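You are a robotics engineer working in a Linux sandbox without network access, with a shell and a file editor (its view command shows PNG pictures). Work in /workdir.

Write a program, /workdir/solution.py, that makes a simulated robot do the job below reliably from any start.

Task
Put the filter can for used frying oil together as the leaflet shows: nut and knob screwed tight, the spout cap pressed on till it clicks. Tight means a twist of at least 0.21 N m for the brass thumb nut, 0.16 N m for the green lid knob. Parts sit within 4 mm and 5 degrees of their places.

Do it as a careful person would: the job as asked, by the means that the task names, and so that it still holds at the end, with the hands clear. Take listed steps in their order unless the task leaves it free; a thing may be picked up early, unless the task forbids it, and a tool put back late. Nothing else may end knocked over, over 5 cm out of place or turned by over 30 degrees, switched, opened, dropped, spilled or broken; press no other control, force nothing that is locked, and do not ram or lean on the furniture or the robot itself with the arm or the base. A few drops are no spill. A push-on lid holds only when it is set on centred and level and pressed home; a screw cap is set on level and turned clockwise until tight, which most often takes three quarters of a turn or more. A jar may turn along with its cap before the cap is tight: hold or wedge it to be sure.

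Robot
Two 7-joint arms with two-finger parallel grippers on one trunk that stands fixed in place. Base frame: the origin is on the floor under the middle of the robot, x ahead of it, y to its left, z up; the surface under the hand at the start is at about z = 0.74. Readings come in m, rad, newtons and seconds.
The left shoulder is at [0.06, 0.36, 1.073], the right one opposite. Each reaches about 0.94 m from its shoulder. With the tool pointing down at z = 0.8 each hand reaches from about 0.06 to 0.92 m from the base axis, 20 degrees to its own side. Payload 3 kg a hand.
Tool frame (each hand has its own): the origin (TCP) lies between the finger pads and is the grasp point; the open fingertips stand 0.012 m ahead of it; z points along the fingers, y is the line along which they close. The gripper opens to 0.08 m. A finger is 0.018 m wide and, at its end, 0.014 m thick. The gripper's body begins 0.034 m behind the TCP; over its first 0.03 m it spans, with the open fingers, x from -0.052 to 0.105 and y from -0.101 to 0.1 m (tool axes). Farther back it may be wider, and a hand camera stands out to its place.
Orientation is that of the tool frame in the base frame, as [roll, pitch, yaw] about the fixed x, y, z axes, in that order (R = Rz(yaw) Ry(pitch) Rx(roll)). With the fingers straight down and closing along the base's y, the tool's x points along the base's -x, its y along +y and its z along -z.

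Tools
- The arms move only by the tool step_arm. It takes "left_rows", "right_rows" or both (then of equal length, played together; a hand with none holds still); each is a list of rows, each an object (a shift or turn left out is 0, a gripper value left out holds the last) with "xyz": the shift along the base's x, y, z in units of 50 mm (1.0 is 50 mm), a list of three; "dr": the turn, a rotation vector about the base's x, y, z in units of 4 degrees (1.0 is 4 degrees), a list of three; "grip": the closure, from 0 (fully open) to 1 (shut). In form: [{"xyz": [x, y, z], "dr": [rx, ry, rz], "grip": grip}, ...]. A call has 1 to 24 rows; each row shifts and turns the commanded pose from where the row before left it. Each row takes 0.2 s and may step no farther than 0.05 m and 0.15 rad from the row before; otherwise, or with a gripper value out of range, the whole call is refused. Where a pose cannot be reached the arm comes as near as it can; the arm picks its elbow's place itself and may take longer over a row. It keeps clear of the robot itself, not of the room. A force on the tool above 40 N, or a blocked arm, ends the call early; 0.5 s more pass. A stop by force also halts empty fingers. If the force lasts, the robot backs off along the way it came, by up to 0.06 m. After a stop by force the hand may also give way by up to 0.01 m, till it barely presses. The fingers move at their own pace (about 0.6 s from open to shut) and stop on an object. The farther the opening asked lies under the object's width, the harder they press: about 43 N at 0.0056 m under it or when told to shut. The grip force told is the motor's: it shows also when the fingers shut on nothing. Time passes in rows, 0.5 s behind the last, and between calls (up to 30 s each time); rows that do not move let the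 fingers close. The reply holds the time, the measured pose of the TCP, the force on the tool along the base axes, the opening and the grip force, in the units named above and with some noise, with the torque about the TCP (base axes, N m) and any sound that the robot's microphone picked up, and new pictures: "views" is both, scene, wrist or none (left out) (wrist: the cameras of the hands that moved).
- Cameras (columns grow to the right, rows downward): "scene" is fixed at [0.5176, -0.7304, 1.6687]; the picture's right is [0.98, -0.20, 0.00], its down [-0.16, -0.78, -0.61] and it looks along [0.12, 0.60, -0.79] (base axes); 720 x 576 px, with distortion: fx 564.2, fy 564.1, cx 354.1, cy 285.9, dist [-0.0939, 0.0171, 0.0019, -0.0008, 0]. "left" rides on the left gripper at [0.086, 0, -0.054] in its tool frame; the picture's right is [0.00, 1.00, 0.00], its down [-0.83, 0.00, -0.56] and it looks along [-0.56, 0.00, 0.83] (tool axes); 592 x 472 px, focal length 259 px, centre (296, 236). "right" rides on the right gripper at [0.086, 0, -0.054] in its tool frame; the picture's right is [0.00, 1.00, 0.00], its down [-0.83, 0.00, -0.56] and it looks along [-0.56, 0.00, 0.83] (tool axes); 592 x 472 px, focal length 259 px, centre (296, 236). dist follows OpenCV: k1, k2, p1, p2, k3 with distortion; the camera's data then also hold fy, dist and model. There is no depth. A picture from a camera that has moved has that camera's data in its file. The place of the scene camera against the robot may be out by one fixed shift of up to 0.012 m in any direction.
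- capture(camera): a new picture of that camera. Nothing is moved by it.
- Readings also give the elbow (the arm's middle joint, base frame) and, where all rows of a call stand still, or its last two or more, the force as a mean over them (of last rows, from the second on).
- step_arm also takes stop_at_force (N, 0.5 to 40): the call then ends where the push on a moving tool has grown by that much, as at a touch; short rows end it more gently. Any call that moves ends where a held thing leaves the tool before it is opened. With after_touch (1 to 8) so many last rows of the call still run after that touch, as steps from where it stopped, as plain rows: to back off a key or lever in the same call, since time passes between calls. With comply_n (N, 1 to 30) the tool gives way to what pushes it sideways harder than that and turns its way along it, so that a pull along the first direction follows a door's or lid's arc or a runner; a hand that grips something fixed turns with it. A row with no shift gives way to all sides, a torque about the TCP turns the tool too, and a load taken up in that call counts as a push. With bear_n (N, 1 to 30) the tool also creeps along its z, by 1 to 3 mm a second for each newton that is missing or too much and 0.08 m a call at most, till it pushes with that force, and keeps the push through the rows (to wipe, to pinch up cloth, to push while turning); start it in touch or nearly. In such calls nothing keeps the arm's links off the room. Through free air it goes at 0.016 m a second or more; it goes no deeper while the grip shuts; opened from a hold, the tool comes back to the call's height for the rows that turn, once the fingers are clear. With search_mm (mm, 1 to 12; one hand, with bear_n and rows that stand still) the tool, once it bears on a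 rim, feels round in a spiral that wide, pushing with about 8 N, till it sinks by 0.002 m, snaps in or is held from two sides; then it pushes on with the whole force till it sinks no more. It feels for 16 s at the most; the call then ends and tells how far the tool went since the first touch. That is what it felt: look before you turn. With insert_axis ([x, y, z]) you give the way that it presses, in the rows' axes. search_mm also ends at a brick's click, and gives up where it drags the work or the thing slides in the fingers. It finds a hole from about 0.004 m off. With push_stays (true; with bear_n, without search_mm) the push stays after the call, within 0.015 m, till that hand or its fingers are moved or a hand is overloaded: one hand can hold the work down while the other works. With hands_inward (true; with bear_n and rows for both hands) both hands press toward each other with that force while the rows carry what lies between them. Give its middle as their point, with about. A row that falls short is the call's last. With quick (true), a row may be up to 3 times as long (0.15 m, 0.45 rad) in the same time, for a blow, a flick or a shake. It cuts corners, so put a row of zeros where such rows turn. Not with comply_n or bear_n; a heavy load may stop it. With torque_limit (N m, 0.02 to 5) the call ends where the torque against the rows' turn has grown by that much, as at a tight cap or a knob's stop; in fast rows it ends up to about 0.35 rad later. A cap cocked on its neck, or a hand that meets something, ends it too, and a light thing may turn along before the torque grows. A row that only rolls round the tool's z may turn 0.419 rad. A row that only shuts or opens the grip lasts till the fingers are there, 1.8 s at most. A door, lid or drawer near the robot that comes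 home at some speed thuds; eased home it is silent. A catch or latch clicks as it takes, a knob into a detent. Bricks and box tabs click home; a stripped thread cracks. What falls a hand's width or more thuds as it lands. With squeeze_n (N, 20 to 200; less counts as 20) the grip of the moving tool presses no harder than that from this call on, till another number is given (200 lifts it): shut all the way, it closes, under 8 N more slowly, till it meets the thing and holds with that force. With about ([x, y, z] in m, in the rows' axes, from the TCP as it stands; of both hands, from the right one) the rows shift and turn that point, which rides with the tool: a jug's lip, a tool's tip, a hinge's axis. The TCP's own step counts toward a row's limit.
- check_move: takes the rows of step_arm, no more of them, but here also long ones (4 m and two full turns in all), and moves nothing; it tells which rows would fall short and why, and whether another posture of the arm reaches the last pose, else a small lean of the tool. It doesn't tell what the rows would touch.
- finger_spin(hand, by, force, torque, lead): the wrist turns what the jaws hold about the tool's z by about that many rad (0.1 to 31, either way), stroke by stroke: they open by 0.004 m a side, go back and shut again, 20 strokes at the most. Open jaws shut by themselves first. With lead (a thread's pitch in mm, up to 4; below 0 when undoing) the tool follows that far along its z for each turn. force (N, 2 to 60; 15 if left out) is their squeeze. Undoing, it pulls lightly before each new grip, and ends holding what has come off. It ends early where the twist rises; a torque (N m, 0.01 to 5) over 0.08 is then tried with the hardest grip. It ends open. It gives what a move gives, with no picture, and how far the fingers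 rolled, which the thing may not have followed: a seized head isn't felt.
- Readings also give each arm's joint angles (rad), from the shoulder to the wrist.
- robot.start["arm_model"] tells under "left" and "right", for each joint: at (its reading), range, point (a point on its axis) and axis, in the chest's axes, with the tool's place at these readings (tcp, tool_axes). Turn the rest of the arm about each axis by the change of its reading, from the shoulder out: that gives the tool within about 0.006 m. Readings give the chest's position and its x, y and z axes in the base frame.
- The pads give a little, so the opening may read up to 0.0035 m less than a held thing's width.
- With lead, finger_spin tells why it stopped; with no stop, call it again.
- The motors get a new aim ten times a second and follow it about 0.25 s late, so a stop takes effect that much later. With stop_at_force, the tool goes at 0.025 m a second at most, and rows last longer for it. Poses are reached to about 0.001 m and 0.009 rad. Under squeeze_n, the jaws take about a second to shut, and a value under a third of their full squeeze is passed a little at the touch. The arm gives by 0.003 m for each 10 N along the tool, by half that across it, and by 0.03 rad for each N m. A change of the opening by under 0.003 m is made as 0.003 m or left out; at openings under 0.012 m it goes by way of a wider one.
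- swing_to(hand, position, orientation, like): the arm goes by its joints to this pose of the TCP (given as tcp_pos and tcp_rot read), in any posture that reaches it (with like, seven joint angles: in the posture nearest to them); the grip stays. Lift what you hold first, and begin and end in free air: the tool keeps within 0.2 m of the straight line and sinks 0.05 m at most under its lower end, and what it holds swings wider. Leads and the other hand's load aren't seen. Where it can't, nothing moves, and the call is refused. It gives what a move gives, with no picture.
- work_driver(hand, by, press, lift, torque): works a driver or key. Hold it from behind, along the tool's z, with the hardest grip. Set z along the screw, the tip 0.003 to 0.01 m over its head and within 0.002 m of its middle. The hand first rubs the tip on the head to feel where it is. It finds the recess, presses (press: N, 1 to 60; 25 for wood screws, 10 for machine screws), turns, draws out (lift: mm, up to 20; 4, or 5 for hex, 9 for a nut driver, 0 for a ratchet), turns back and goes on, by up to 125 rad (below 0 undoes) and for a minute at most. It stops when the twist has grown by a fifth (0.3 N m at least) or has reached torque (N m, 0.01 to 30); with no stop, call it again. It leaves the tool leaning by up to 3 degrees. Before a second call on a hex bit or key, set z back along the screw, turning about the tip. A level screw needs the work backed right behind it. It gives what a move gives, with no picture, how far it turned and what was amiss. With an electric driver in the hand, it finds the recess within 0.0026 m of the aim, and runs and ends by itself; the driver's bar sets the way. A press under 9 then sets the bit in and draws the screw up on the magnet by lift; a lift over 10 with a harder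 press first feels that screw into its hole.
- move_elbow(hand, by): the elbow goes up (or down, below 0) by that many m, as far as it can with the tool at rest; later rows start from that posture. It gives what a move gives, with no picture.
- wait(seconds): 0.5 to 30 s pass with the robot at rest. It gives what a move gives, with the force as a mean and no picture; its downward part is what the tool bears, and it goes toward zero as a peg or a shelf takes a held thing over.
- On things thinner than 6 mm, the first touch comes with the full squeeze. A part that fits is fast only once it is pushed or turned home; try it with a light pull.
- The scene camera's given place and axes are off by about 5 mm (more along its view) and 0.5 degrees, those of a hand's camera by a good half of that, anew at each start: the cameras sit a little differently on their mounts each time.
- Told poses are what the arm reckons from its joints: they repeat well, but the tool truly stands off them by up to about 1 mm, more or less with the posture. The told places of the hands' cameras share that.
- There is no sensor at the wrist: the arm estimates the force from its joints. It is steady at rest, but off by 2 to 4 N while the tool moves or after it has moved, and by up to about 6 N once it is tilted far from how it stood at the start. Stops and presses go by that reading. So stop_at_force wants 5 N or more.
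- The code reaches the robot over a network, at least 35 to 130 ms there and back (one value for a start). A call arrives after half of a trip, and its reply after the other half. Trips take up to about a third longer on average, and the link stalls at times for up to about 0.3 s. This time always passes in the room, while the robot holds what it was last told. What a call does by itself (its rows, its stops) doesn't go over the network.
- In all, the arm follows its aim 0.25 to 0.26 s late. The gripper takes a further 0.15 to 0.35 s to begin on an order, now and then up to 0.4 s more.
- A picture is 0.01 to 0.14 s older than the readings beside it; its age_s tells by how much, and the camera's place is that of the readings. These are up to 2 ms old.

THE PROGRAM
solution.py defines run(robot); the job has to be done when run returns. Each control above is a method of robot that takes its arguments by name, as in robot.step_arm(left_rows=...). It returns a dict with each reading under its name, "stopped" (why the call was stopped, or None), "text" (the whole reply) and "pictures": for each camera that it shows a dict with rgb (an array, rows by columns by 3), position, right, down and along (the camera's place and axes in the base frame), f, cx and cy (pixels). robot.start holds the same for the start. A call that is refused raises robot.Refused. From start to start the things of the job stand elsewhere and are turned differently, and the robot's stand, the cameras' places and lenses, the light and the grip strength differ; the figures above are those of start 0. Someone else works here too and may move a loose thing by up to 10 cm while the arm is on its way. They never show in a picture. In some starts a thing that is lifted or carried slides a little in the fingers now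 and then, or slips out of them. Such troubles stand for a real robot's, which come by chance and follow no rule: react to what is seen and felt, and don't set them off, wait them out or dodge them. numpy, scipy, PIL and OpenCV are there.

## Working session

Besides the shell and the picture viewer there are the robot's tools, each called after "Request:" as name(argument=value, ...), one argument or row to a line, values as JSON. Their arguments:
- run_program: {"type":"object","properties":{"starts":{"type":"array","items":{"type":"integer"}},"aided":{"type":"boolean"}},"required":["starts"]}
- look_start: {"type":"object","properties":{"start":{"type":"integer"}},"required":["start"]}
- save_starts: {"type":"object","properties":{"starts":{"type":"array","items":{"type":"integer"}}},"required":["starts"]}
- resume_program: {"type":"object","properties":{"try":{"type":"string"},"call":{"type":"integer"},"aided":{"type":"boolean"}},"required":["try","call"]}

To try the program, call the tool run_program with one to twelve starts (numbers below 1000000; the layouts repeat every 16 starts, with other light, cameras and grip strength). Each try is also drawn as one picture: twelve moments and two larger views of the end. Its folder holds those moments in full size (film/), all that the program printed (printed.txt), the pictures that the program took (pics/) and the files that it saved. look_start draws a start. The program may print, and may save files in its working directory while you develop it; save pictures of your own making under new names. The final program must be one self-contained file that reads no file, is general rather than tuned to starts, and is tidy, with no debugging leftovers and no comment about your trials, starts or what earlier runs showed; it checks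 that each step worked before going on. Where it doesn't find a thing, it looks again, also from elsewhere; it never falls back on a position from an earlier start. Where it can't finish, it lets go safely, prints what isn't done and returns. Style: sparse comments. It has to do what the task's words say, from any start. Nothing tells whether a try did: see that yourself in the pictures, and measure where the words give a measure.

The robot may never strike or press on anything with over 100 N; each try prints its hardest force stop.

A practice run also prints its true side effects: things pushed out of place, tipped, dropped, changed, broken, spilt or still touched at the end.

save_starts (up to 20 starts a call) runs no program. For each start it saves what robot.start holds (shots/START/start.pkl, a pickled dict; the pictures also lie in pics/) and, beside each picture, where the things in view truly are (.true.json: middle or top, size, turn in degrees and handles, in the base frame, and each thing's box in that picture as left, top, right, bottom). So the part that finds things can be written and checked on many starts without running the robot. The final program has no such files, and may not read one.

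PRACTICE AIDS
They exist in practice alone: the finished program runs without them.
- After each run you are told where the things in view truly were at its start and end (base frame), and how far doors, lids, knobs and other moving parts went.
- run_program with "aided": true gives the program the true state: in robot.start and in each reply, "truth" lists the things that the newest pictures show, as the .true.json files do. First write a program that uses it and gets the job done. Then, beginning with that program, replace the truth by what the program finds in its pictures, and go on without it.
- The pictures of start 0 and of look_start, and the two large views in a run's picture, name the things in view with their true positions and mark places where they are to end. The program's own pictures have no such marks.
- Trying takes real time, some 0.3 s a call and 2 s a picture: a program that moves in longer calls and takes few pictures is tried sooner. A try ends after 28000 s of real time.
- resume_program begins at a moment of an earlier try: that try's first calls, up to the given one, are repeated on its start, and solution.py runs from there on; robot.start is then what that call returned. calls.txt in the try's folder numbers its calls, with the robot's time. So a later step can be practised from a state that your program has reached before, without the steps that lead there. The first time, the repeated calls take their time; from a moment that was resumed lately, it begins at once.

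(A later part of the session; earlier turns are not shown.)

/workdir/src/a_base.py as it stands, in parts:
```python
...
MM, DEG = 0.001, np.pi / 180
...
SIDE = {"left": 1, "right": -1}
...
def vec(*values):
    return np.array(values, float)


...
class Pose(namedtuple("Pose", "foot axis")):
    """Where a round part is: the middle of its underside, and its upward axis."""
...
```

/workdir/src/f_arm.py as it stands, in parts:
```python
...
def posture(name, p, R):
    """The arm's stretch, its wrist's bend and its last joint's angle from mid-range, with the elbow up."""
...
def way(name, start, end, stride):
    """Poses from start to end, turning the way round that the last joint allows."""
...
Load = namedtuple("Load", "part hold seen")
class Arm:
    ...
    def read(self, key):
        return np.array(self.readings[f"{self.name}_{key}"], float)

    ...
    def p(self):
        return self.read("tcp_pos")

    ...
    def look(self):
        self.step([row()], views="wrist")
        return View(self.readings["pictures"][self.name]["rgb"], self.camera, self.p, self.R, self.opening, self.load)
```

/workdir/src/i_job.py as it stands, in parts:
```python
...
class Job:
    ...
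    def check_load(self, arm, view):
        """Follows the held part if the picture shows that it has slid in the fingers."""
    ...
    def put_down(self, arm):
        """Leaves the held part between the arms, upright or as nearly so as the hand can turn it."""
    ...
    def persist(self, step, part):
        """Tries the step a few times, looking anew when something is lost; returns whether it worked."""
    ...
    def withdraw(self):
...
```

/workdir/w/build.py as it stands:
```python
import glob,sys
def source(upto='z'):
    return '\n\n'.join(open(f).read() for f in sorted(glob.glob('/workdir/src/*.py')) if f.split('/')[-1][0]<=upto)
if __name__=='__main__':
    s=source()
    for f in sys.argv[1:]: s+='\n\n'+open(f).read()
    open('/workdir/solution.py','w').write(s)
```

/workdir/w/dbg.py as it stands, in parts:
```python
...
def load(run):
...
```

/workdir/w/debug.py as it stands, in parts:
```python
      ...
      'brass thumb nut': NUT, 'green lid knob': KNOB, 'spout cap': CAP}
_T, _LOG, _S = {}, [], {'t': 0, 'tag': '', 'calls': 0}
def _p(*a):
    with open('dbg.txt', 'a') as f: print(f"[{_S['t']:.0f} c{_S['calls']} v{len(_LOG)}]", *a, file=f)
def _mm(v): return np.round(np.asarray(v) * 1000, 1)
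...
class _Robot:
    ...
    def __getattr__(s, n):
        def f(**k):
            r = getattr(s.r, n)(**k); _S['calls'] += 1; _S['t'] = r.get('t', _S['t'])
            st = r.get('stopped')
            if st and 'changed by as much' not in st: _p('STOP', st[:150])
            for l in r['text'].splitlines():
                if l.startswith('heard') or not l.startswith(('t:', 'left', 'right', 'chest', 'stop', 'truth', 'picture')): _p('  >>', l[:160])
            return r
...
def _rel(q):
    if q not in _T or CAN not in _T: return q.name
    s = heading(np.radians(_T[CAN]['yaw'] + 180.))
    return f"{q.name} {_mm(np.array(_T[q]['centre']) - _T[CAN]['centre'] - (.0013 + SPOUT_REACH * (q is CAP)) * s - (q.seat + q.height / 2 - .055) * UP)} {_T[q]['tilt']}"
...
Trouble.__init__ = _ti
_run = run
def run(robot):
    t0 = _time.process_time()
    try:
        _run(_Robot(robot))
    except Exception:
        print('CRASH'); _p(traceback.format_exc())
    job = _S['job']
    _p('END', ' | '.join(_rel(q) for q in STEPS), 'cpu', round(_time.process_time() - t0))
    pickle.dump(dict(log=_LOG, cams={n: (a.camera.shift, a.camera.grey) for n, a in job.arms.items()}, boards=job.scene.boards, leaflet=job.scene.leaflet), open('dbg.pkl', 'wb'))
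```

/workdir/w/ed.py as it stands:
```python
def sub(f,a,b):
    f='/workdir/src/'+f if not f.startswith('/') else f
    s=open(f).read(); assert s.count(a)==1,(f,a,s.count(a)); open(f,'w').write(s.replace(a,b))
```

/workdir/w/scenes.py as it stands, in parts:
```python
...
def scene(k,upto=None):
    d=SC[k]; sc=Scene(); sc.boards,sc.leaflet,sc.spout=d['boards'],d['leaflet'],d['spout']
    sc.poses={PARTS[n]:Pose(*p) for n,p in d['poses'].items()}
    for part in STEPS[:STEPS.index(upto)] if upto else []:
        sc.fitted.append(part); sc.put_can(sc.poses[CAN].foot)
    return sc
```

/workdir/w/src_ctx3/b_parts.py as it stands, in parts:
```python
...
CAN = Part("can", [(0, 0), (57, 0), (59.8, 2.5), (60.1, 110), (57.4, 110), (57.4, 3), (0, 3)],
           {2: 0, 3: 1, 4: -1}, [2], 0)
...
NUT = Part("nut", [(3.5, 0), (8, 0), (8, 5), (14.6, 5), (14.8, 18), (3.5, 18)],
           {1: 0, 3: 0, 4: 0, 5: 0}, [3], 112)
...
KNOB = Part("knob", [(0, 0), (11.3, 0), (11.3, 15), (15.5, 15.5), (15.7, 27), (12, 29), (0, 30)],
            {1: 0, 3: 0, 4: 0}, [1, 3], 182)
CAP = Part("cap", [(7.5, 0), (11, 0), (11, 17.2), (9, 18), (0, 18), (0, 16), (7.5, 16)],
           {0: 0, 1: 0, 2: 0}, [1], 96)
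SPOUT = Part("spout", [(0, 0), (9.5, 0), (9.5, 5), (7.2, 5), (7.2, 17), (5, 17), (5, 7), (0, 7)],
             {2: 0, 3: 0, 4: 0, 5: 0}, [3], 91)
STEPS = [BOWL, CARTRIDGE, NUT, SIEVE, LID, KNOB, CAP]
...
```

View /workdir/w/a.png

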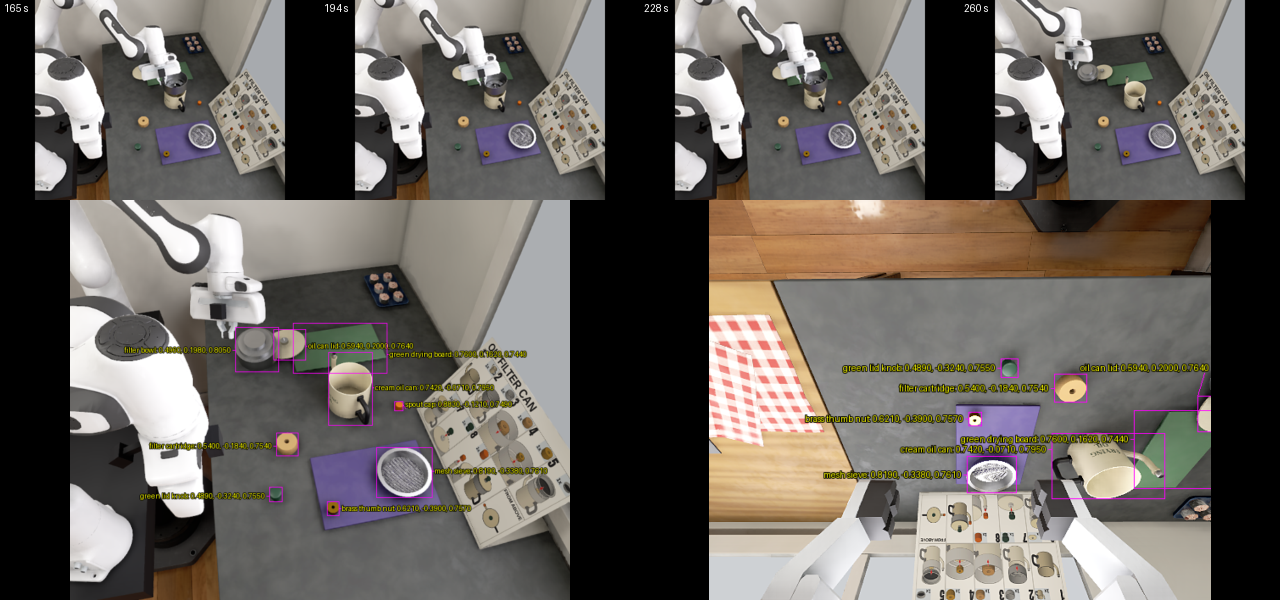

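```bash
cd /workdir && cat > w/resume.py <<'E'
_PARTS = {p.name: p for p in STEPS + [CAN, SPOUT]}
def restore(robot, run, v):
    d = pickle.load(open(f'/workdir/runs/{run}/dbg.pkl', 'rb')); e = d['log'][min(v, len(d['log']) - 1)]
    r = _Robot(robot); r.start = dict(robot.start)
    f = {x['hand']: x for x in d['log']}
    r.start['pictures'] = {h: dict(f=f[h]['f'], cx=f[h]['centre'][0] + .5, cy=f[h]['centre'][1] + .5, rgb=np.zeros((472, 592, 3))) for h in SIDE}
    job = Job(r); sc = job.scene; job.calibrated = True
    for h in SIDE: job.arms[h].camera.shift, job.arms[h].camera.grey = d['cams'][h]
    sc.boards, sc.leaflet, sc.spout = d['boards'], d['leaflet'], e['spout']
    sc.poses = {_PARTS[k]: Pose(*p) for k, p in e['poses'].items()}; sc.fitted = [_PARTS[k] for k in e['fitted']]
    job.fastened = set(sc.fitted) & {NUT, KNOB, CAP}
    if e['load'] and job.arms[e['hand']].opening < .06 and job.arms[e['hand']].read('grip_force') > 10:
        job.arms[e['hand']].load = Load(_PARTS[e['load'][0]], Pose(*e['load'][1]), Pose(*e['load'][2]))
    return job
def resumed(body):
    def run(robot):
        try: body(robot)
        except Exception: print('CRASH'); _p(traceback.format_exc())
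        _finish()
    return run
def go_on(job):
    done = all(job.persist(job.fit_part, part) for part in STEPS if part not in job.scene.fitted) and job.persist(job.centre_lid, KNOB)
    job.withdraw(); print('done', done)
E
python - <<'E'
import sys; sys.path.insert(0,'/workdir/w')
from ed import sub
D='/workdir/w/debug.py'
s=open(D).read(); s=s[:s.index('_run = run')]+'''_run = run
def _finish():
    job = _S['job']
    _p('END', ' | '.join(_rel(q) for q in STEPS), 'cpu', round(_time.process_time()), 'elbow y max', _S.get('ey'))
    pickle.dump(dict(log=_LOG, cams={n: (a.camera.shift, a.camera.grey) for n, a in job.arms.items()}, boards=job.scene.boards, leaflet=job.scene.leaflet), open('dbg.pkl', 'wb'))
def run(robot):
    try:
        _run(_Robot(robot))
    except Exception:
        print('CRASH'); _p(traceback.format_exc())
    _finish()
'''
s=s.replace('''v{len(_LOG)}]"''','''v{len(_LOG)} r{_time.time() - _S['t0']:.0f}]"''').replace("'calls': 0}","'calls': 0, 't0': _time.time()}")
s=s.replace("            st = r.get('stopped')","            _S['ey'] = max(_S.get('ey', 0), r['left_elbow'][1]) if 'left_elbow' in r else _S.get('ey', 0)\n            st = r.get('stopped')")
open(D,'w').write(s)
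E
cat > w/x.py <<'E'
@resumed
def run(robot):
    job=restore(robot,'022_start0',28); arm=job.arms['left']
    old=arm.follow
    def follow(poses):
        for k in range(0,len(poses)-1,3):
            old(poses[k:k+4]); v=arm.look(); job.check_load(arm,v); _p(_mm(arm.p),arm.read('tcp_rot')/DEG,arm.read('contact_force'))
    arm.follow=follow
    job.put_down(arm)
E
python w/build.py w/debug.py w/resume.py w/x.py
```

```text
(no output)
```

Request:
resume_program(
  try="022_start0",
  call=154,
  aided=true,
)

```text
start 0: the program ran to its end; ended at 266 s after 9 calls; force stops 0; side effects: none; picture: runs/024_start0/film.png
truly, at the start (base frame, m): cream oil can middle [0.743, -0.071, 0.795], turned -77.0 degrees; filter bowl middle [0.904, 0.17, 0.788], turned -109.0 degrees; filter cartridge middle [0.54, -0.184, 0.754], turned -167.0 degrees; mesh sieve middle [0.819, -0.338, 0.761], turned 89.0 degrees; oil can lid middle [0.594, 0.2, 0.764], turned 18.0 degrees; brass thumb nut middle [0.621, -0.39, 0.757], turned 89.0 degrees; green lid knob middle [0.489, -0.324, 0.755], turned 9.0 degrees; spout cap middle [0.883, -0.121, 0.749], turned 72.0 degrees; purple drying board middle [0.741, -0.337, 0.744], turned -91.0 degrees; green drying board middle [0.76, 0.162, 0.744], turned -90.0 degrees
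truly, at the end (base frame, m): cream oil can middle [0.742, -0.071, 0.795], turned -78.0 degrees; filter bowl middle [0.429, 0.164, 0.789], turned -162.0 degrees; filter cartridge middle [0.54, -0.184, 0.754], turned -167.0 degrees; mesh sieve middle [0.819, -0.338, 0.761], turned 89.0 degrees; oil can lid middle [0.594, 0.2, 0.764], turned 18.0 degrees; brass thumb nut middle [0.621, -0.39, 0.757], turned 89.0 degrees; green lid knob middle [0.489, -0.324, 0.755], turned 9.0 degrees; spout cap middle [0.883, -0.121, 0.749], turned 72.0 degrees; green drying board middle [0.76, 0.162, 0.744], turned -90.0 degrees
CRASH
```

```bash
cd /workdir; cut -c1-200 runs/024_start0/dbg.txt | grep -v '^ '
```

```text
[0 c0 v0 r198] PUT_DOWN LEFT
[258 c2 v1 r203]   load hold [19.4 70.3 33.1] -30.5 seen [19.4 70.3 33.1] -30.5 true [12.8 63.9 30.9] tilt 0.3/9 q 0.16 op 2.6 F 43.2
[258 c2 v1 r203] [669.9 -51.2 988.9] [171.7  29.9  70.8] [ 1.7  0.2 -0.6]
[260 c4 v2 r207]   load hold [19.7 70.5 33.6] -31.3 seen [19.7 70.5 33.6] -31.3 true [13.5 64.  30.8] tilt 1.2/9 q 0.08 op 2.6 F 42.8
[260 c4 v2 r207] [606.1 -27.7 988.2] [171.7  30.   67.2] [ 4.1 -0.1 -0.5]
[263 c6 v3 r211]   load hold [20.1 70.8 34.3] -32.7 seen [20.1 70.8 34.3] -32.7 true [13.1 64.3 31.3] tilt 2.9/9 q 0.05 op 2.6 F 43.3
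[263 c6 v3 r211] [541.9  -4.2 988.6] [172.   30.1  63.8] [ 2.2  0.2 -2.9]
[265 c8 v4 r215]   load hold [20.  70.7 34.2] -33.0 seen [20.  70.7 34.2] -33.0 true [13.  63.4 31.1] tilt 3.4/9 q 0.01 op 2.6 F 42.7
[265 c8 v4 r215] [477.7  19.3 988.5] [172.   29.8  60. ] [ 0.6  0.5 -0.7]
[266 c9 v4 r216] STOP stopped in row 3 (left hand): the held thing left the tool; the commanded pose is now the measured one
[266 c9 v4 r216]   >> heard: thud
[266 c9 v4 r216] !! Lost the bowl slipped out of the fingers ['travel', 'follow', 'follow', 'step'] op 2.6
[266 c9 v4 r216] Traceback (most recent call last):
<run_path>.Lost: the bowl slipped out of the fingers

[266 c9 v4 r216] END bowl [-205.7   55.7  103. ] 9 | cartridge [-201.7 -114.3  -84. ] 0 | nut [-120.7 -320.3 -104. ] 0 | sieve [  77.3 -268.3 -128.5] 0 | lid [-147.7  269.7 -150.5] 6 | knob [-252.7 -2
```

```bash
cd /workdir && cat > w/x.py <<'E'
@resumed
def run(robot):
    job=restore(robot,'022_start0',28); arm=job.arms['left']
    np.set_printoptions(precision=2)
    R=arm.R; _p(_mm(arm.p))
    for goal in [(.735,-.07,.99),(.6,.1,.99),(.7,.2,.99),(.6,-.03,.99),(.735,-.07,.99),(.55,0,.99),(.48,.02,.99),(.45,.03,.99),(.42,.04,.99)]:
        poses=way('left',(arm.p,arm.R),(vec(*goal),R),.025)
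        for k in range(0,len(poses)-1,3):
            try: arm.follow(poses[k:k+4])
            finally: _p(_mm(arm.p),arm.read('joint angles'),np.round(posture('left',arm.p,arm.R),2),_mm(arm.opening),arm.read('grip_force'))
E
python w/build.py w/debug.py w/resume.py w/x.py
```

```text
(no output)
```

Request:
resume_program(
  try="022_start0",
  call=154,
  aided=true,
)

```text
start 0: the program ran to its end; ended at 279 s after 19 calls; force stops 0; side effects: op bowl is still touched; picture: runs/025_start0/film.png
truly, at the start (base frame, m): cream oil can middle [0.743, -0.071, 0.795], turned -77.0 degrees; filter bowl middle [0.904, 0.17, 0.788], turned -109.0 degrees; filter cartridge middle [0.54, -0.184, 0.754], turned -167.0 degrees; mesh sieve middle [0.819, -0.338, 0.761], turned 89.0 degrees; oil can lid middle [0.594, 0.2, 0.764], turned 18.0 degrees; brass thumb nut middle [0.621, -0.39, 0.757], turned 89.0 degrees; green lid knob middle [0.489, -0.324, 0.755], turned 9.0 degrees; spout cap middle [0.883, -0.121, 0.749], turned 72.0 degrees; purple drying board middle [0.741, -0.337, 0.744], turned -91.0 degrees; green drying board middle [0.76, 0.162, 0.744], turned -90.0 degrees
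truly, at the end (base frame, m): cream oil can middle [0.742, -0.071, 0.795], turned -78.0 degrees; filter bowl middle [0.483, 0.015, 0.967], turned -152.0 degrees; filter cartridge middle [0.54, -0.184, 0.754], turned -167.0 degrees; mesh sieve middle [0.819, -0.338, 0.761], turned 89.0 degrees; oil can lid middle [0.594, 0.2, 0.764], turned 18.0 degrees; brass thumb nut middle [0.621, -0.39, 0.757], turned 89.0 degrees; green lid knob middle [0.489, -0.324, 0.755], turned 9.0 degrees; spout cap middle [0.883, -0.121, 0.749], turned 72.0 degrees; green drying board middle [0.76, 0.162, 0.744], turned -90.0 degrees
```

```bash
cd /workdir; cut -c1-200 runs/025_start0/dbg.txt | grep -v '^ '
```

```text
[0 c0 v0 r2] [669.4 -51.2 943.4]
[258 c1 v0 r4] [718.9 -65.2 979.5] [ 0.1   0.81  0.56  1.33  0.13  0.86 -1.48] [ 0.66  0.95 -0.91] 2.6 42.7
[258 c2 v0 r5] [734.3 -70.4 990. ] [ 0.13  0.86  0.54  1.2   0.11  0.93 -1.46] [ 0.67  1.01 -0.87] 2.6 42.9
[260 c3 v0 r7] [690.8 -13.  990.2] [-0.05  0.64  0.61  1.59  0.21  0.8  -1.57] [ 0.61  0.91 -1.  ] 2.6 43.0
[261 c4 v0 r9] [645.9  43.5 990.2] [-0.22  0.46  0.69  1.88  0.33  0.74 -1.7 ] [ 0.56  0.85 -1.11] 2.6 43.0
[262 c5 v0 r11] [601.1  99.9 990.1] [-0.39  0.27  0.77  2.11  0.5   0.74 -1.88] [ 0.5   0.83 -1.21] 2.6 42.6
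[263 c6 v0 r12] [650.7 150.  990.6] [-0.41  0.37  0.7   1.97  0.41  0.83 -1.9 ] [ 0.53  0.93 -1.27] 2.6 42.6
[264 c7 v0 r14] [700.3 200.4 990. ] [-0.42  0.48  0.63  1.79  0.33  0.93 -1.92] [ 0.57  1.03 -1.31] 2.6 42.7
[266 c8 v0 r16] [673.  137.7 990. ] [-0.36  0.44  0.67  1.87  0.36  0.84 -1.85] [ 0.56  0.95 -1.24] 2.6 43.2
[267 c9 v0 r18] [645.7  75.3 990.1] [-0.28  0.42  0.7   1.92  0.36  0.76 -1.77] [ 0.54  0.87 -1.16] 2.6 43.1
[268 c10 v0 r20] [618.9  12.8 989.7] [-0.18  0.42  0.72  1.94  0.35  0.68 -1.66] [ 0.54  0.8  -1.08] 2.6 42.6
[269 c11 v0 r22] [600.6 -29.1 990.5] [-0.11  0.43  0.72  1.93  0.33  0.64 -1.58] [ 0.54  0.76 -1.01] 2.6 43.1
[270 c12 v0 r24] [667.4 -50.5 990.6] [ 0.    0.63  0.63  1.62  0.19  0.75 -1.51] [ 0.61  0.86 -0.96] 2.6 43.1
[272 c13 v0 r26] [735.  -70.5 989.7] [ 0.13  0.87  0.55  1.2   0.1   0.93 -1.46] [ 0.67  1.01 -0.87] 2.6 43.1
[273 c14 v0 r28] [665.9 -43.4 989.7] [-0.02  0.62  0.64  1.64  0.2   0.75 -1.51] [ 0.6   0.86 -0.97] 2.6 43.0
[274 c15 v0 r30] [595.5 -17.9 990. ] [-0.15  0.41  0.75  1.97  0.34  0.64 -1.6 ] [ 0.53  0.76 -1.03] 2.6 42.9
[276 c16 v0 r31] [550.7   0.5 989.3] [-0.25  0.27  0.84  2.15  0.49  0.6  -1.7 ] [ 0.49  0.71 -1.06] 2.6 42.9
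[277 c17 v0 r32] [479.6  20.  989.9] [-0.33  0.01  0.94  2.36  0.81  0.63 -1.89] [ 0.42  0.64 -1.07] 2.2 42.8
[278 c18 v0 r34] [450.4  30.2 989.4] [-0.31 -0.12  0.93  2.45  0.96  0.68 -1.97] [ 0.39  0.61 -1.07] 2.2 42.8
[279 c19 v0 r35] [419.5  39.6 990.5] [-0.25 -0.25  0.89  2.53  1.07  0.74 -2.03] [ 0.36  0.59 -1.07] 2.2 42.4
[279 c19 v0 r35] END bowl | cartridge | nut | sieve | lid | knob | cap cpu 1 elbow y max 0.3998
```

```bash
cd /workdir && ls && wc -l src/*.py
```

```text
pics
runs
shots
solution.py
src
start0
w
   90 src/a_base.py
   93 src/b_parts.py
  184 src/c_camera.py
   63 src/d_fit.py
  165 src/e_find.py
  144 src/f_arm.py
  116 src/g_scene.py
  210 src/h_plan.py
  509 src/i_job.py
 1574 total
```

```bash
cd /workdir && cat src/a_base.py src/b_parts.py src/c_camera.py
```

```text
"""Puts the filter can together: bowl, cartridge, nut, sieve, lid, knob, spout cap."""
from collections import namedtuple
from copy import copy
from functools import cached_property
from itertools import islice, product

import cv2
import numpy as np
from scipy.spatial import cKDTree
from scipy.spatial.transform import Rotation

MM, DEG = 0.001, np.pi / 180
TABLE, BOARD = 0.74, 0.008
UP = np.array([0.0, 0.0, 1.0])
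DOWN = np.diag([-1.0, 1.0, -1.0])
SIDE = {"left": 1, "right": -1}
OTHER = {"left": "right", "right": "left"}
norm = np.linalg.norm


class Trouble(Exception):
    """A step did not work out and may be tried again."""


class Lost(Trouble):
    """Something is not where it was last seen."""


def vec(*values):
    return np.array(values, float)


def unit(v):
    return v / (norm(v, axis=-1, keepdims=True) + 1e-12)


def flat(v):
    return v * [1, 1, 0]


def heading(angle):
    return np.stack([np.cos(angle), np.sin(angle), 0 * angle], -1)


def circle(n):
    return heading(np.arange(n) * 2 * np.pi / n)


def bearing(v):
    return np.arctan2(v[1], v[0])


def wrap(angle):
    return (angle + np.pi) % (2 * np.pi) - np.pi


def rot(rotvec):
    return Rotation.from_rotvec(rotvec).as_matrix()


def rotvec(R):
    return Rotation.from_matrix(R).as_rotvec()


def between(a, b):
    return np.arccos(np.clip(a @ b, -1, 1))


def swing(a, b):
    """The least rotation that takes direction a to direction b."""
    axis = np.cross(a, b)
    if norm(axis) < 1e-9:
        axis = np.cross(a, [0.6, 0.64, 0.48])
    return rot(unit(axis) * between(a, b))


class Pose(namedtuple("Pose", "foot axis")):
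    """Where a round part is: the middle of its underside, and its upward axis."""

    def at(self, height):
        return self.foot + height * self.axis

    def tilt(self):
        return between(self.axis, UP)

    def out_of(self, p, R):
        return Pose(p + R @ self.foot, R @ self.axis)

    def into(self, p, R):
        return Pose((self.foot - p) @ R, self.axis @ R)
class Part:
    """A solid of revolution.

    outline: its section as (radius, height) corners in mm, counter-clockwise.
    rings: the corners that show as edges, each with its brighter side (1 inside, -1 outside, 0 either).
    walls: the corners from which an outer wall rises.
    seat: the height of its underside above the can's, once it is fitted.
    """

    def __init__(self, name, outline, rings, walls, seat):
        self.name, self.rings, self.walls = name, rings, walls
        self.outline, self.seat = np.array(outline) * MM, seat * MM
        self.radius, self.height = self.outline.max(0)
        self.small = self.radius < 0.04
        self.run = np.roll(self.outline, -1, 0) - self.outline

    def middle(self, pose):
        return pose.at(self.height / 2)

    @cached_property
    def skin(self):
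        rings = [a + run * t for a, run in zip(self.outline, self.run)
                 for t in np.linspace(0, 1, int(norm(run) / 0.009) + 1, endpoint=False)]
        return np.vstack([r * circle(max(12, int(r / MM))) + h * UP for r, h in rings])

    def surface(self, pose):
        return pose.foot + self.skin @ swing(UP, pose.axis).T

    def contour(self, pose, eye, spacing):
        """Points on the edges seen from eye, with their tangents and brighter sides."""
        frame = swing(UP, pose.axis)
        e = (eye - pose.foot) @ frame
        points, tangents, sides = [], [], []
        for k, side in self.rings.items():
            r, h = self.outline[k]
            n = int(np.clip(2 * np.pi * r / spacing, 10, 110))
            a = np.arange(n) * 2 * np.pi / n
            points.append(r * heading(a) + h * UP)
            tangents.append(heading(a + np.pi / 2) * np.sign(e[2] - h))
            sides.append(np.full(n, side))
        for k in self.walls:
            (r, h), (dr, dh) = self.outline[k], self.run[k]
            cos = (r + (e[2] - h) * dr / dh) / (norm(e[:2]) + 1e-9)
            if abs(cos) < 1:
                t = np.linspace(0.15, 0.85, int(np.clip(dh * np.sqrt(1 - cos ** 2) / spacing, 2, 14)))[:, None]
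                for a in bearing(e) + np.arccos(cos) * vec(1, -1):
                    points.append((r + t * dr) * heading(a) + (h + t * dh) * UP)
                    tangents.append(np.tile(unit(dr * heading(a) + dh * UP), (len(t), 1)))
                    sides.append(np.zeros(len(t)))
        return pose.foot + np.vstack(points) @ frame.T, np.vstack(tangents) @ frame.T, np.concatenate(sides)

    def hides(self, pose, points, eye):
        """Whether the part lies between each of the points and eye."""
        frame = swing(UP, pose.axis)
        o, d = (points - pose.foot) @ frame, unit(eye - points) @ frame
        (r0, h0), (dr, dh) = self.outline.T, self.run.T
        u, v = dh * r0 + dr * (o[:, 2:] - h0), dr * d[:, 2:]
        a = dh ** 2 * (d[:, :2] ** 2).sum(1)[:, None] - v * v
        b = dh ** 2 * (o[:, :2] * d[:, :2]).sum(1)[:, None] - u * v
        c = dh ** 2 * (o[:, :2] ** 2).sum(1)[:, None] - u * u
        disc = np.where(dh == 0, 0, b * b - a * c)
        hidden = np.zeros(len(points), bool)
        for sign in (1, -1):
            t = (sign * np.sqrt(np.abs(disc)) - b) / (a + 1e-30)
            q = o[:, None] + t[..., None] * d[:, None]
            s = ((norm(q[..., :2], axis=2) - r0) * dr + (q[..., 2] - h0) * dh) / (dr ** 2 + dh ** 2)
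            met = (disc >= 0) & ((u + v * t) * dh >= 0) & (s > 0) & (s < 1)
            hidden |= (met & (t > 0.8 * MM)).any(1)
        return hidden


CAN = Part("can", [(0, 0), (57, 0), (59.8, 2.5), (60.1, 110), (57.4, 110), (57.4, 3), (0, 3)],
           {2: 0, 3: 1, 4: -1}, [2], 0)
BOWL = Part("bowl", [(0, 0), (50, 0), (55, 28), (66, 33), (66.6, 80), (64.2, 80), (64, 35), (52, 30),
                     (31, 21), (31, 4), (3.3, 4), (3.3, 44.5), (0, 44.5)],
            {4: 1, 5: -1, 8: 0, 11: 0}, [], 80)
CARTRIDGE = Part("cartridge", [(4.5, 0), (26, 0), (29, 3.5), (29, 27), (28.1, 28), (6.1, 28), (4.5, 26)],
                 {2: 0, 4: 0, 5: 0}, [2], 84)
NUT = Part("nut", [(3.5, 0), (8, 0), (8, 5), (14.6, 5), (14.8, 18), (3.5, 18)],
           {1: 0, 3: 0, 4: 0, 5: 0}, [3], 112)
SIEVE = Part("sieve", [(0, 0), (55, 0), (62, 24.5), (70, 24.5), (70.2, 27), (59.7, 26.7), (54, 3), (0, 3)],
             {4: 0, 5: 0}, [], 136)
LID = Part("lid", [(56, 0), (58, 0), (58, 8), (68, 8), (68.2, 11), (12.9, 17), (12.9, 26.6), (3, 26.6), (3, 37),
                   (0, 37), (0, 14), (56, 9)],
           {4: 0, 5: 0, 6: 0}, [5], 156)
KNOB = Part("knob", [(0, 0), (11.3, 0), (11.3, 15), (15.5, 15.5), (15.7, 27), (12, 29), (0, 30)],
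            {1: 0, 3: 0, 4: 0}, [1, 3], 182)
CAP = Part("cap", [(7.5, 0), (11, 0), (11, 17.2), (9, 18), (0, 18), (0, 16), (7.5, 16)],
           {0: 0, 1: 0, 2: 0}, [1], 96)
SPOUT = Part("spout", [(0, 0), (9.5, 0), (9.5, 5), (7.2, 5), (7.2, 17), (5, 17), (5, 7), (0, 7)],
             {2: 0, 3: 0, 4: 0, 5: 0}, [3], 91)
STEPS = [BOWL, CARTRIDGE, NUT, SIEVE, LID, KNOB, CAP]
SPOUT_REACH = 0.1055
LENS = vec(0.086, 0, -0.054)
LENS_AXES = np.array([[0, 1, 0], [-0.82707, 0, -0.5621], [-0.5621, 0, 0.82707]]).T
# The white outline of a finger as its hand's camera sees it: pairs of ends, in mm from the pad's face.
FINGER_EDGES = np.array([
    [(8.47, 9.2, 10.79), (8.18, 14.32, 10.9)], [(8.71, 14.42, 10.32), (9.08, 14.33, -8.55)],
    [(9.3, 15.99, -6.11), (10.52, 25.16, -21.91)], [(10.55, 25.14, -21.93), (10.51, 25.19, -34.0)],
    [(8.92, 9.23, -8.03), (8.88, 9.04, 10.34)], [(-8.99, 7.71, -5.46), (9.59, 7.81, -5.27)],
    [(-9.66, 12.23, -13.06), (-9.11, 7.81, -5.37)]]) * MM
FINGER_BOXES = np.array([
    [(-10, -0.5, -9.5), (10, 15.5, 12)], [(-11, 7, -14), (11, 21.5, -5)],
    [(-11, 11, -21), (11, 25.5, -12)], [(-12, 8, -40), (12, 26.5, -18)], [(-22, -45, -90), (22, 110, -34)]]) * MM
# Ranges of log brightness, hue and chroma.
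COLOURS = {
    "can": ((-0.6, 1.2), (-10, 45), (0.06, 0.45)), "bowl": ((-3, 2), (-180, 180), (0, 0.3)),
    "cartridge": ((-0.4, 1.2), (0, 38), (0.26, 0.8)), "nut": ((-1.5, 1.2), (-8, 18), (0.55, 3)),
    "sieve": ((0.05, 2), (-180, 180), (0, 0.16)), "lid": ((0.3, 2), (-180, 180), (0, 0.3)),
    "knob": ((-1.5, 0.6), (-120, -78), (0.12, 0.8)), "cap": ((-1.2, 1.2), (17, 45), (0.6, 3)),
    "purple board": ((-0.7, 0.7), (145, 175), (0.17, 0.7)), "green board": ((-0.7, 0.7), (-80, -55), (0.15, 0.5)),
    "paper": ((0.2, 2), (-180, 180), (0, 0.25)), "handle": ((-3, -0.25), (-180, 180), (0, 0.3)),
    "table": ((-0.6, 0.4), (-180, 180), (0, 0.09))}


def sample(image, uv):
    grid = uv.reshape(-1, uv.shape[-2], 2).astype(np.float32)
    values = cv2.remap(image, grid[..., 0], grid[..., 1], cv2.INTER_LINEAR, borderMode=cv2.BORDER_REPLICATE)
    return values.reshape(uv.shape[:-1] + image.shape[2:])


def robust_step(J, misfit, prior, offset):
    """One Gauss-Newton step that gives little weight to stray points; prior pulls offset to zero."""
    weight = 1 / (1 + misfit ** 2 / 4) ** 2
    H = (J.T * weight) @ J + prior
    return np.linalg.solve(H, (J.T * weight) @ misfit - prior @ offset)


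class Sight:
    """The geometry of a hand's camera at one pose of that hand."""

    def __init__(self, camera, p, R, opening, load=None):
        self.camera, self.tool, self.opening, self.load = camera, (p, R), opening, load
        self.f, self.centre, self.size = camera.f, camera.centre, camera.size
        self.mount(camera.shift)

    def mount(self, shift):
        p, R = self.tool
        self.eye, self.axes = p + R @ (LENS + shift[:3]), R @ LENS_AXES @ rot(shift[3:])

    def pixel(self, points):
        q = (points - self.eye) @ self.axes
        return q[..., :2] / np.maximum(q[..., 2:], 1e-4) * self.f + self.centre

    def ray(self, uv):
        d = (uv - self.centre) / self.f
        return np.concatenate([d, np.ones_like(d[..., :1])], -1) @ self.axes.T

    def on_level(self, uv, z):
        d = self.ray(uv)
        return self.eye + d * (z - self.eye[2]) / np.minimum(d[..., 2:], -1e-3)

    def inside(self, uv):
        return ((uv > 3) & (uv < self.size - 4)).all(-1)

    def shows(self, points):
        """Whether the points are in the picture and clear of the hand's own fingers and load."""
        p, R = self.tool
        o, eye = (points - p) @ R, (self.eye - p) @ R
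        boxes = FINGER_BOXES + [0, self.opening / 2, 0]
        boxes = np.vstack([boxes, boxes * [1, -1, 1]])
        t = (boxes - o[:, None, None]) / (eye - o + 1e-12)[:, None, None]
        hit = np.maximum(t.min(2).max(2), 0) < t.max(2).min(2)
        covered = hit.any(1) | (self.load.part.hides(self.load.hold, o, eye) if self.load else False)
        return self.inside(self.pixel(points)) & ~covered


class View(Sight):
    """A picture taken from a sight."""

    def __init__(self, rgb, *sight):
        super().__init__(*sight)
        self.smooth = cv2.GaussianBlur(rgb.astype(np.float32), (0, 0), 0.7)
        self.tones = self.smooth @ np.float32([[0.33, 1.1, 0.35], [0.34, -1.1, 0.35], [0.33, 0, -0.7]])

    @cached_property
    def free(self):
        """The pixels that the hand's own fingers and load leave free."""
        p, R = self.tool
        mask = np.ones(self.smooth.shape[:2], np.uint8)
        solids = [np.array(list(product(*box.T))) * [1, side, 1]
                  for box, side in product(FINGER_BOXES + [0, self.opening / 2, 0], (1, -1))]
        for corners in solids + ([self.load.part.surface(self.load.hold)] if self.load else []):
            corners[:, 2] = np.maximum(corners[:, 2], -0.05)
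            cv2.fillConvexPoly(mask, cv2.convexHull(self.pixel(p + corners @ R.T).astype(np.int32)), 0)
        return cv2.erode(mask, np.ones((5, 5), np.uint8)) > 0

    @cached_property
    def colours(self):
        """Log brightness, hue (degrees from yellow toward red) and chroma, all against the table's grey."""
        r, g, b = cv2.split(np.log((self.smooth + 10) / (self.camera.grey + 10)))
        red, yellow = r - g, (r + g) / 2 - b
        return cv2.merge([(r + g + b) / 3, np.degrees(np.arctan2(red, yellow)), np.hypot(red, yellow)])

    def mask(self, name):
        return cv2.inRange(self.colours, *zip(*COLOURS[name])) > 0

    def across(self, points, tangents):
        """The pixels of edge points, the edges' normals there, and pixels along those per metre of shift."""
        uv = self.pixel(points)
        t = unit(self.pixel(points + 1e-4 * tangents) - uv)
        n = np.stack([-t[:, 1], t[:, 0]], 1)
        depth = (points - self.eye) @ self.axes[:, 2:]
        slope = np.c_[n * self.f, -(n * (uv - self.centre)).sum(1)] / depth
        return uv, n, slope @ self.axes.T

    def contrast(self, uv, n, side, reach):
        """How much of an edge there is at half-pixel steps along each normal, from 0 to 1."""
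        s = np.arange(-2 * reach - 2, 2 * reach + 3) / 2
        tones = sample(self.tones, uv[:, None] + n[:, None] * s[:, None])
        step = tones[:, :-4] - tones[:, 4:]
        size = norm(step, axis=2) * (step[..., 0] * side[:, None] >= 0)
        return s[2:-2], size ** 2 / (size ** 2 + 1.2 * (tones[:, 2:-2, 0] + 20))

    def edges(self, uv, n, side, reach):
        """The offsets of the likeliest edges along the normals, and their strengths."""
        s, c = self.contrast(uv, n, side, reach + 1)
        peak = (c[:, 1:-1] >= c[:, :-2]) & (c[:, 1:-1] > c[:, 2:])
        worth = peak * c[:, 1:-1] * np.exp(-0.5 * (s[1:-1] / (0.8 * reach)) ** 2)
        k, i = worth.argmax(1), np.arange(len(uv))
        a, b, d = (np.sqrt(c[i, k + j] / (1 - c[i, k + j])) for j in range(3))
        fine = np.clip(0.5 * (a - d) / (a - 2 * b + d - 1e-9), -0.5, 0.5)
        return s[k + 1] + fine / 2, c[i, k + 1] * peak[i, k]


class Camera:
    """What a hand's camera is found to be like: its place on its mount, and the table's colour in it."""

    def __init__(self, picture):
        self.f, self.centre = picture["f"], vec(picture["cx"], picture["cy"]) - 0.5
        self.size = vec(*picture["rgb"].shape[1::-1])
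        self.shift, self.grey = np.zeros(6), np.full(3, 100, np.float32)

    @staticmethod
    def finger_edges(view):
        t = np.linspace(0.15, 0.85, 9)[:, None, None]
        a, b = FINGER_EDGES[:, 0], FINGER_EDGES[:, 1]
        points = (a + t * (b - a)).reshape(-1, 3) + [0, view.opening / 2, 0]
        tangents = np.tile(unit(b - a), (len(t), 1))
        p, R = view.tool
        return p + np.vstack([points, points * [1, -1, 1]]) @ R.T, np.vstack([tangents, tangents * [-1, 1, -1]]) @ R.T

    def calibrate(self, views):
        """Finds the mount from the fingers in the pictures; returns the share of their edges that fit."""
        grid = np.array(list(product(np.arange(-14, 15, 1.5) * MM, repeat=3)))
        score = 0
        for view in views:
            view.mount(np.zeros(6))
            points, tangents = self.finger_edges(view)
            n = view.across(points, tangents)[1]
            uv = view.pixel(points - (grid @ view.tool[1].T)[:, None])
            grey = cv2.GaussianBlur(view.tones[..., 0], (0, 0), 1.3)
            score += np.clip(sample(grey, uv + 2 * n) - sample(grey, uv - 2 * n), 0, 60).sum(1)
        self.shift = np.r_[grid[score.argmax()], 0, 0, 0]
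        prior = np.diag(vec(4 * MM, 4 * MM, 4 * MM, 0.25 * DEG, 0.25 * DEG, 0.25 * DEG) ** -2)
        for reach in (5, 4, 3, 2, 2, 2, 2):
            J, misfit = [], []
            for view in views:
                view.mount(self.shift)
                points, tangents = self.finger_edges(view)
                uv, n, slope = view.across(points, tangents)
                off, strength = view.edges(uv, n, -np.ones(len(uv)), reach)
                use = (strength > 0.5) & view.inside(uv + [0, 20])
                J.append(np.c_[-slope @ view.tool[1], np.cross(slope, points - view.eye) @ view.axes][use])
                misfit.append(off[use])
            noise = 0.15 * reach
            misfit = np.concatenate(misfit)
            self.shift = self.shift + robust_step(np.vstack(J) / noise, misfit / noise, prior, self.shift)
        floor = np.array([(x, y, TABLE) for x in np.arange(0.4, 0.85, 0.02) for y in np.arange(-0.45, 0.5, 0.02)])
        seen = []
        for view in views:
            view.mount(self.shift)
            seen.append(sample(view.smooth, view.pixel(floor[view.shows(floor)])))
        seen = np.vstack(seen) + 1
        cast = np.median(seen / seen.mean(1, keepdims=True), 0)
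        self.grey = np.float32(cast * np.median(seen.mean(1)))
        return (np.abs(misfit) < 0.7).sum() / (len(views) * len(points))
```

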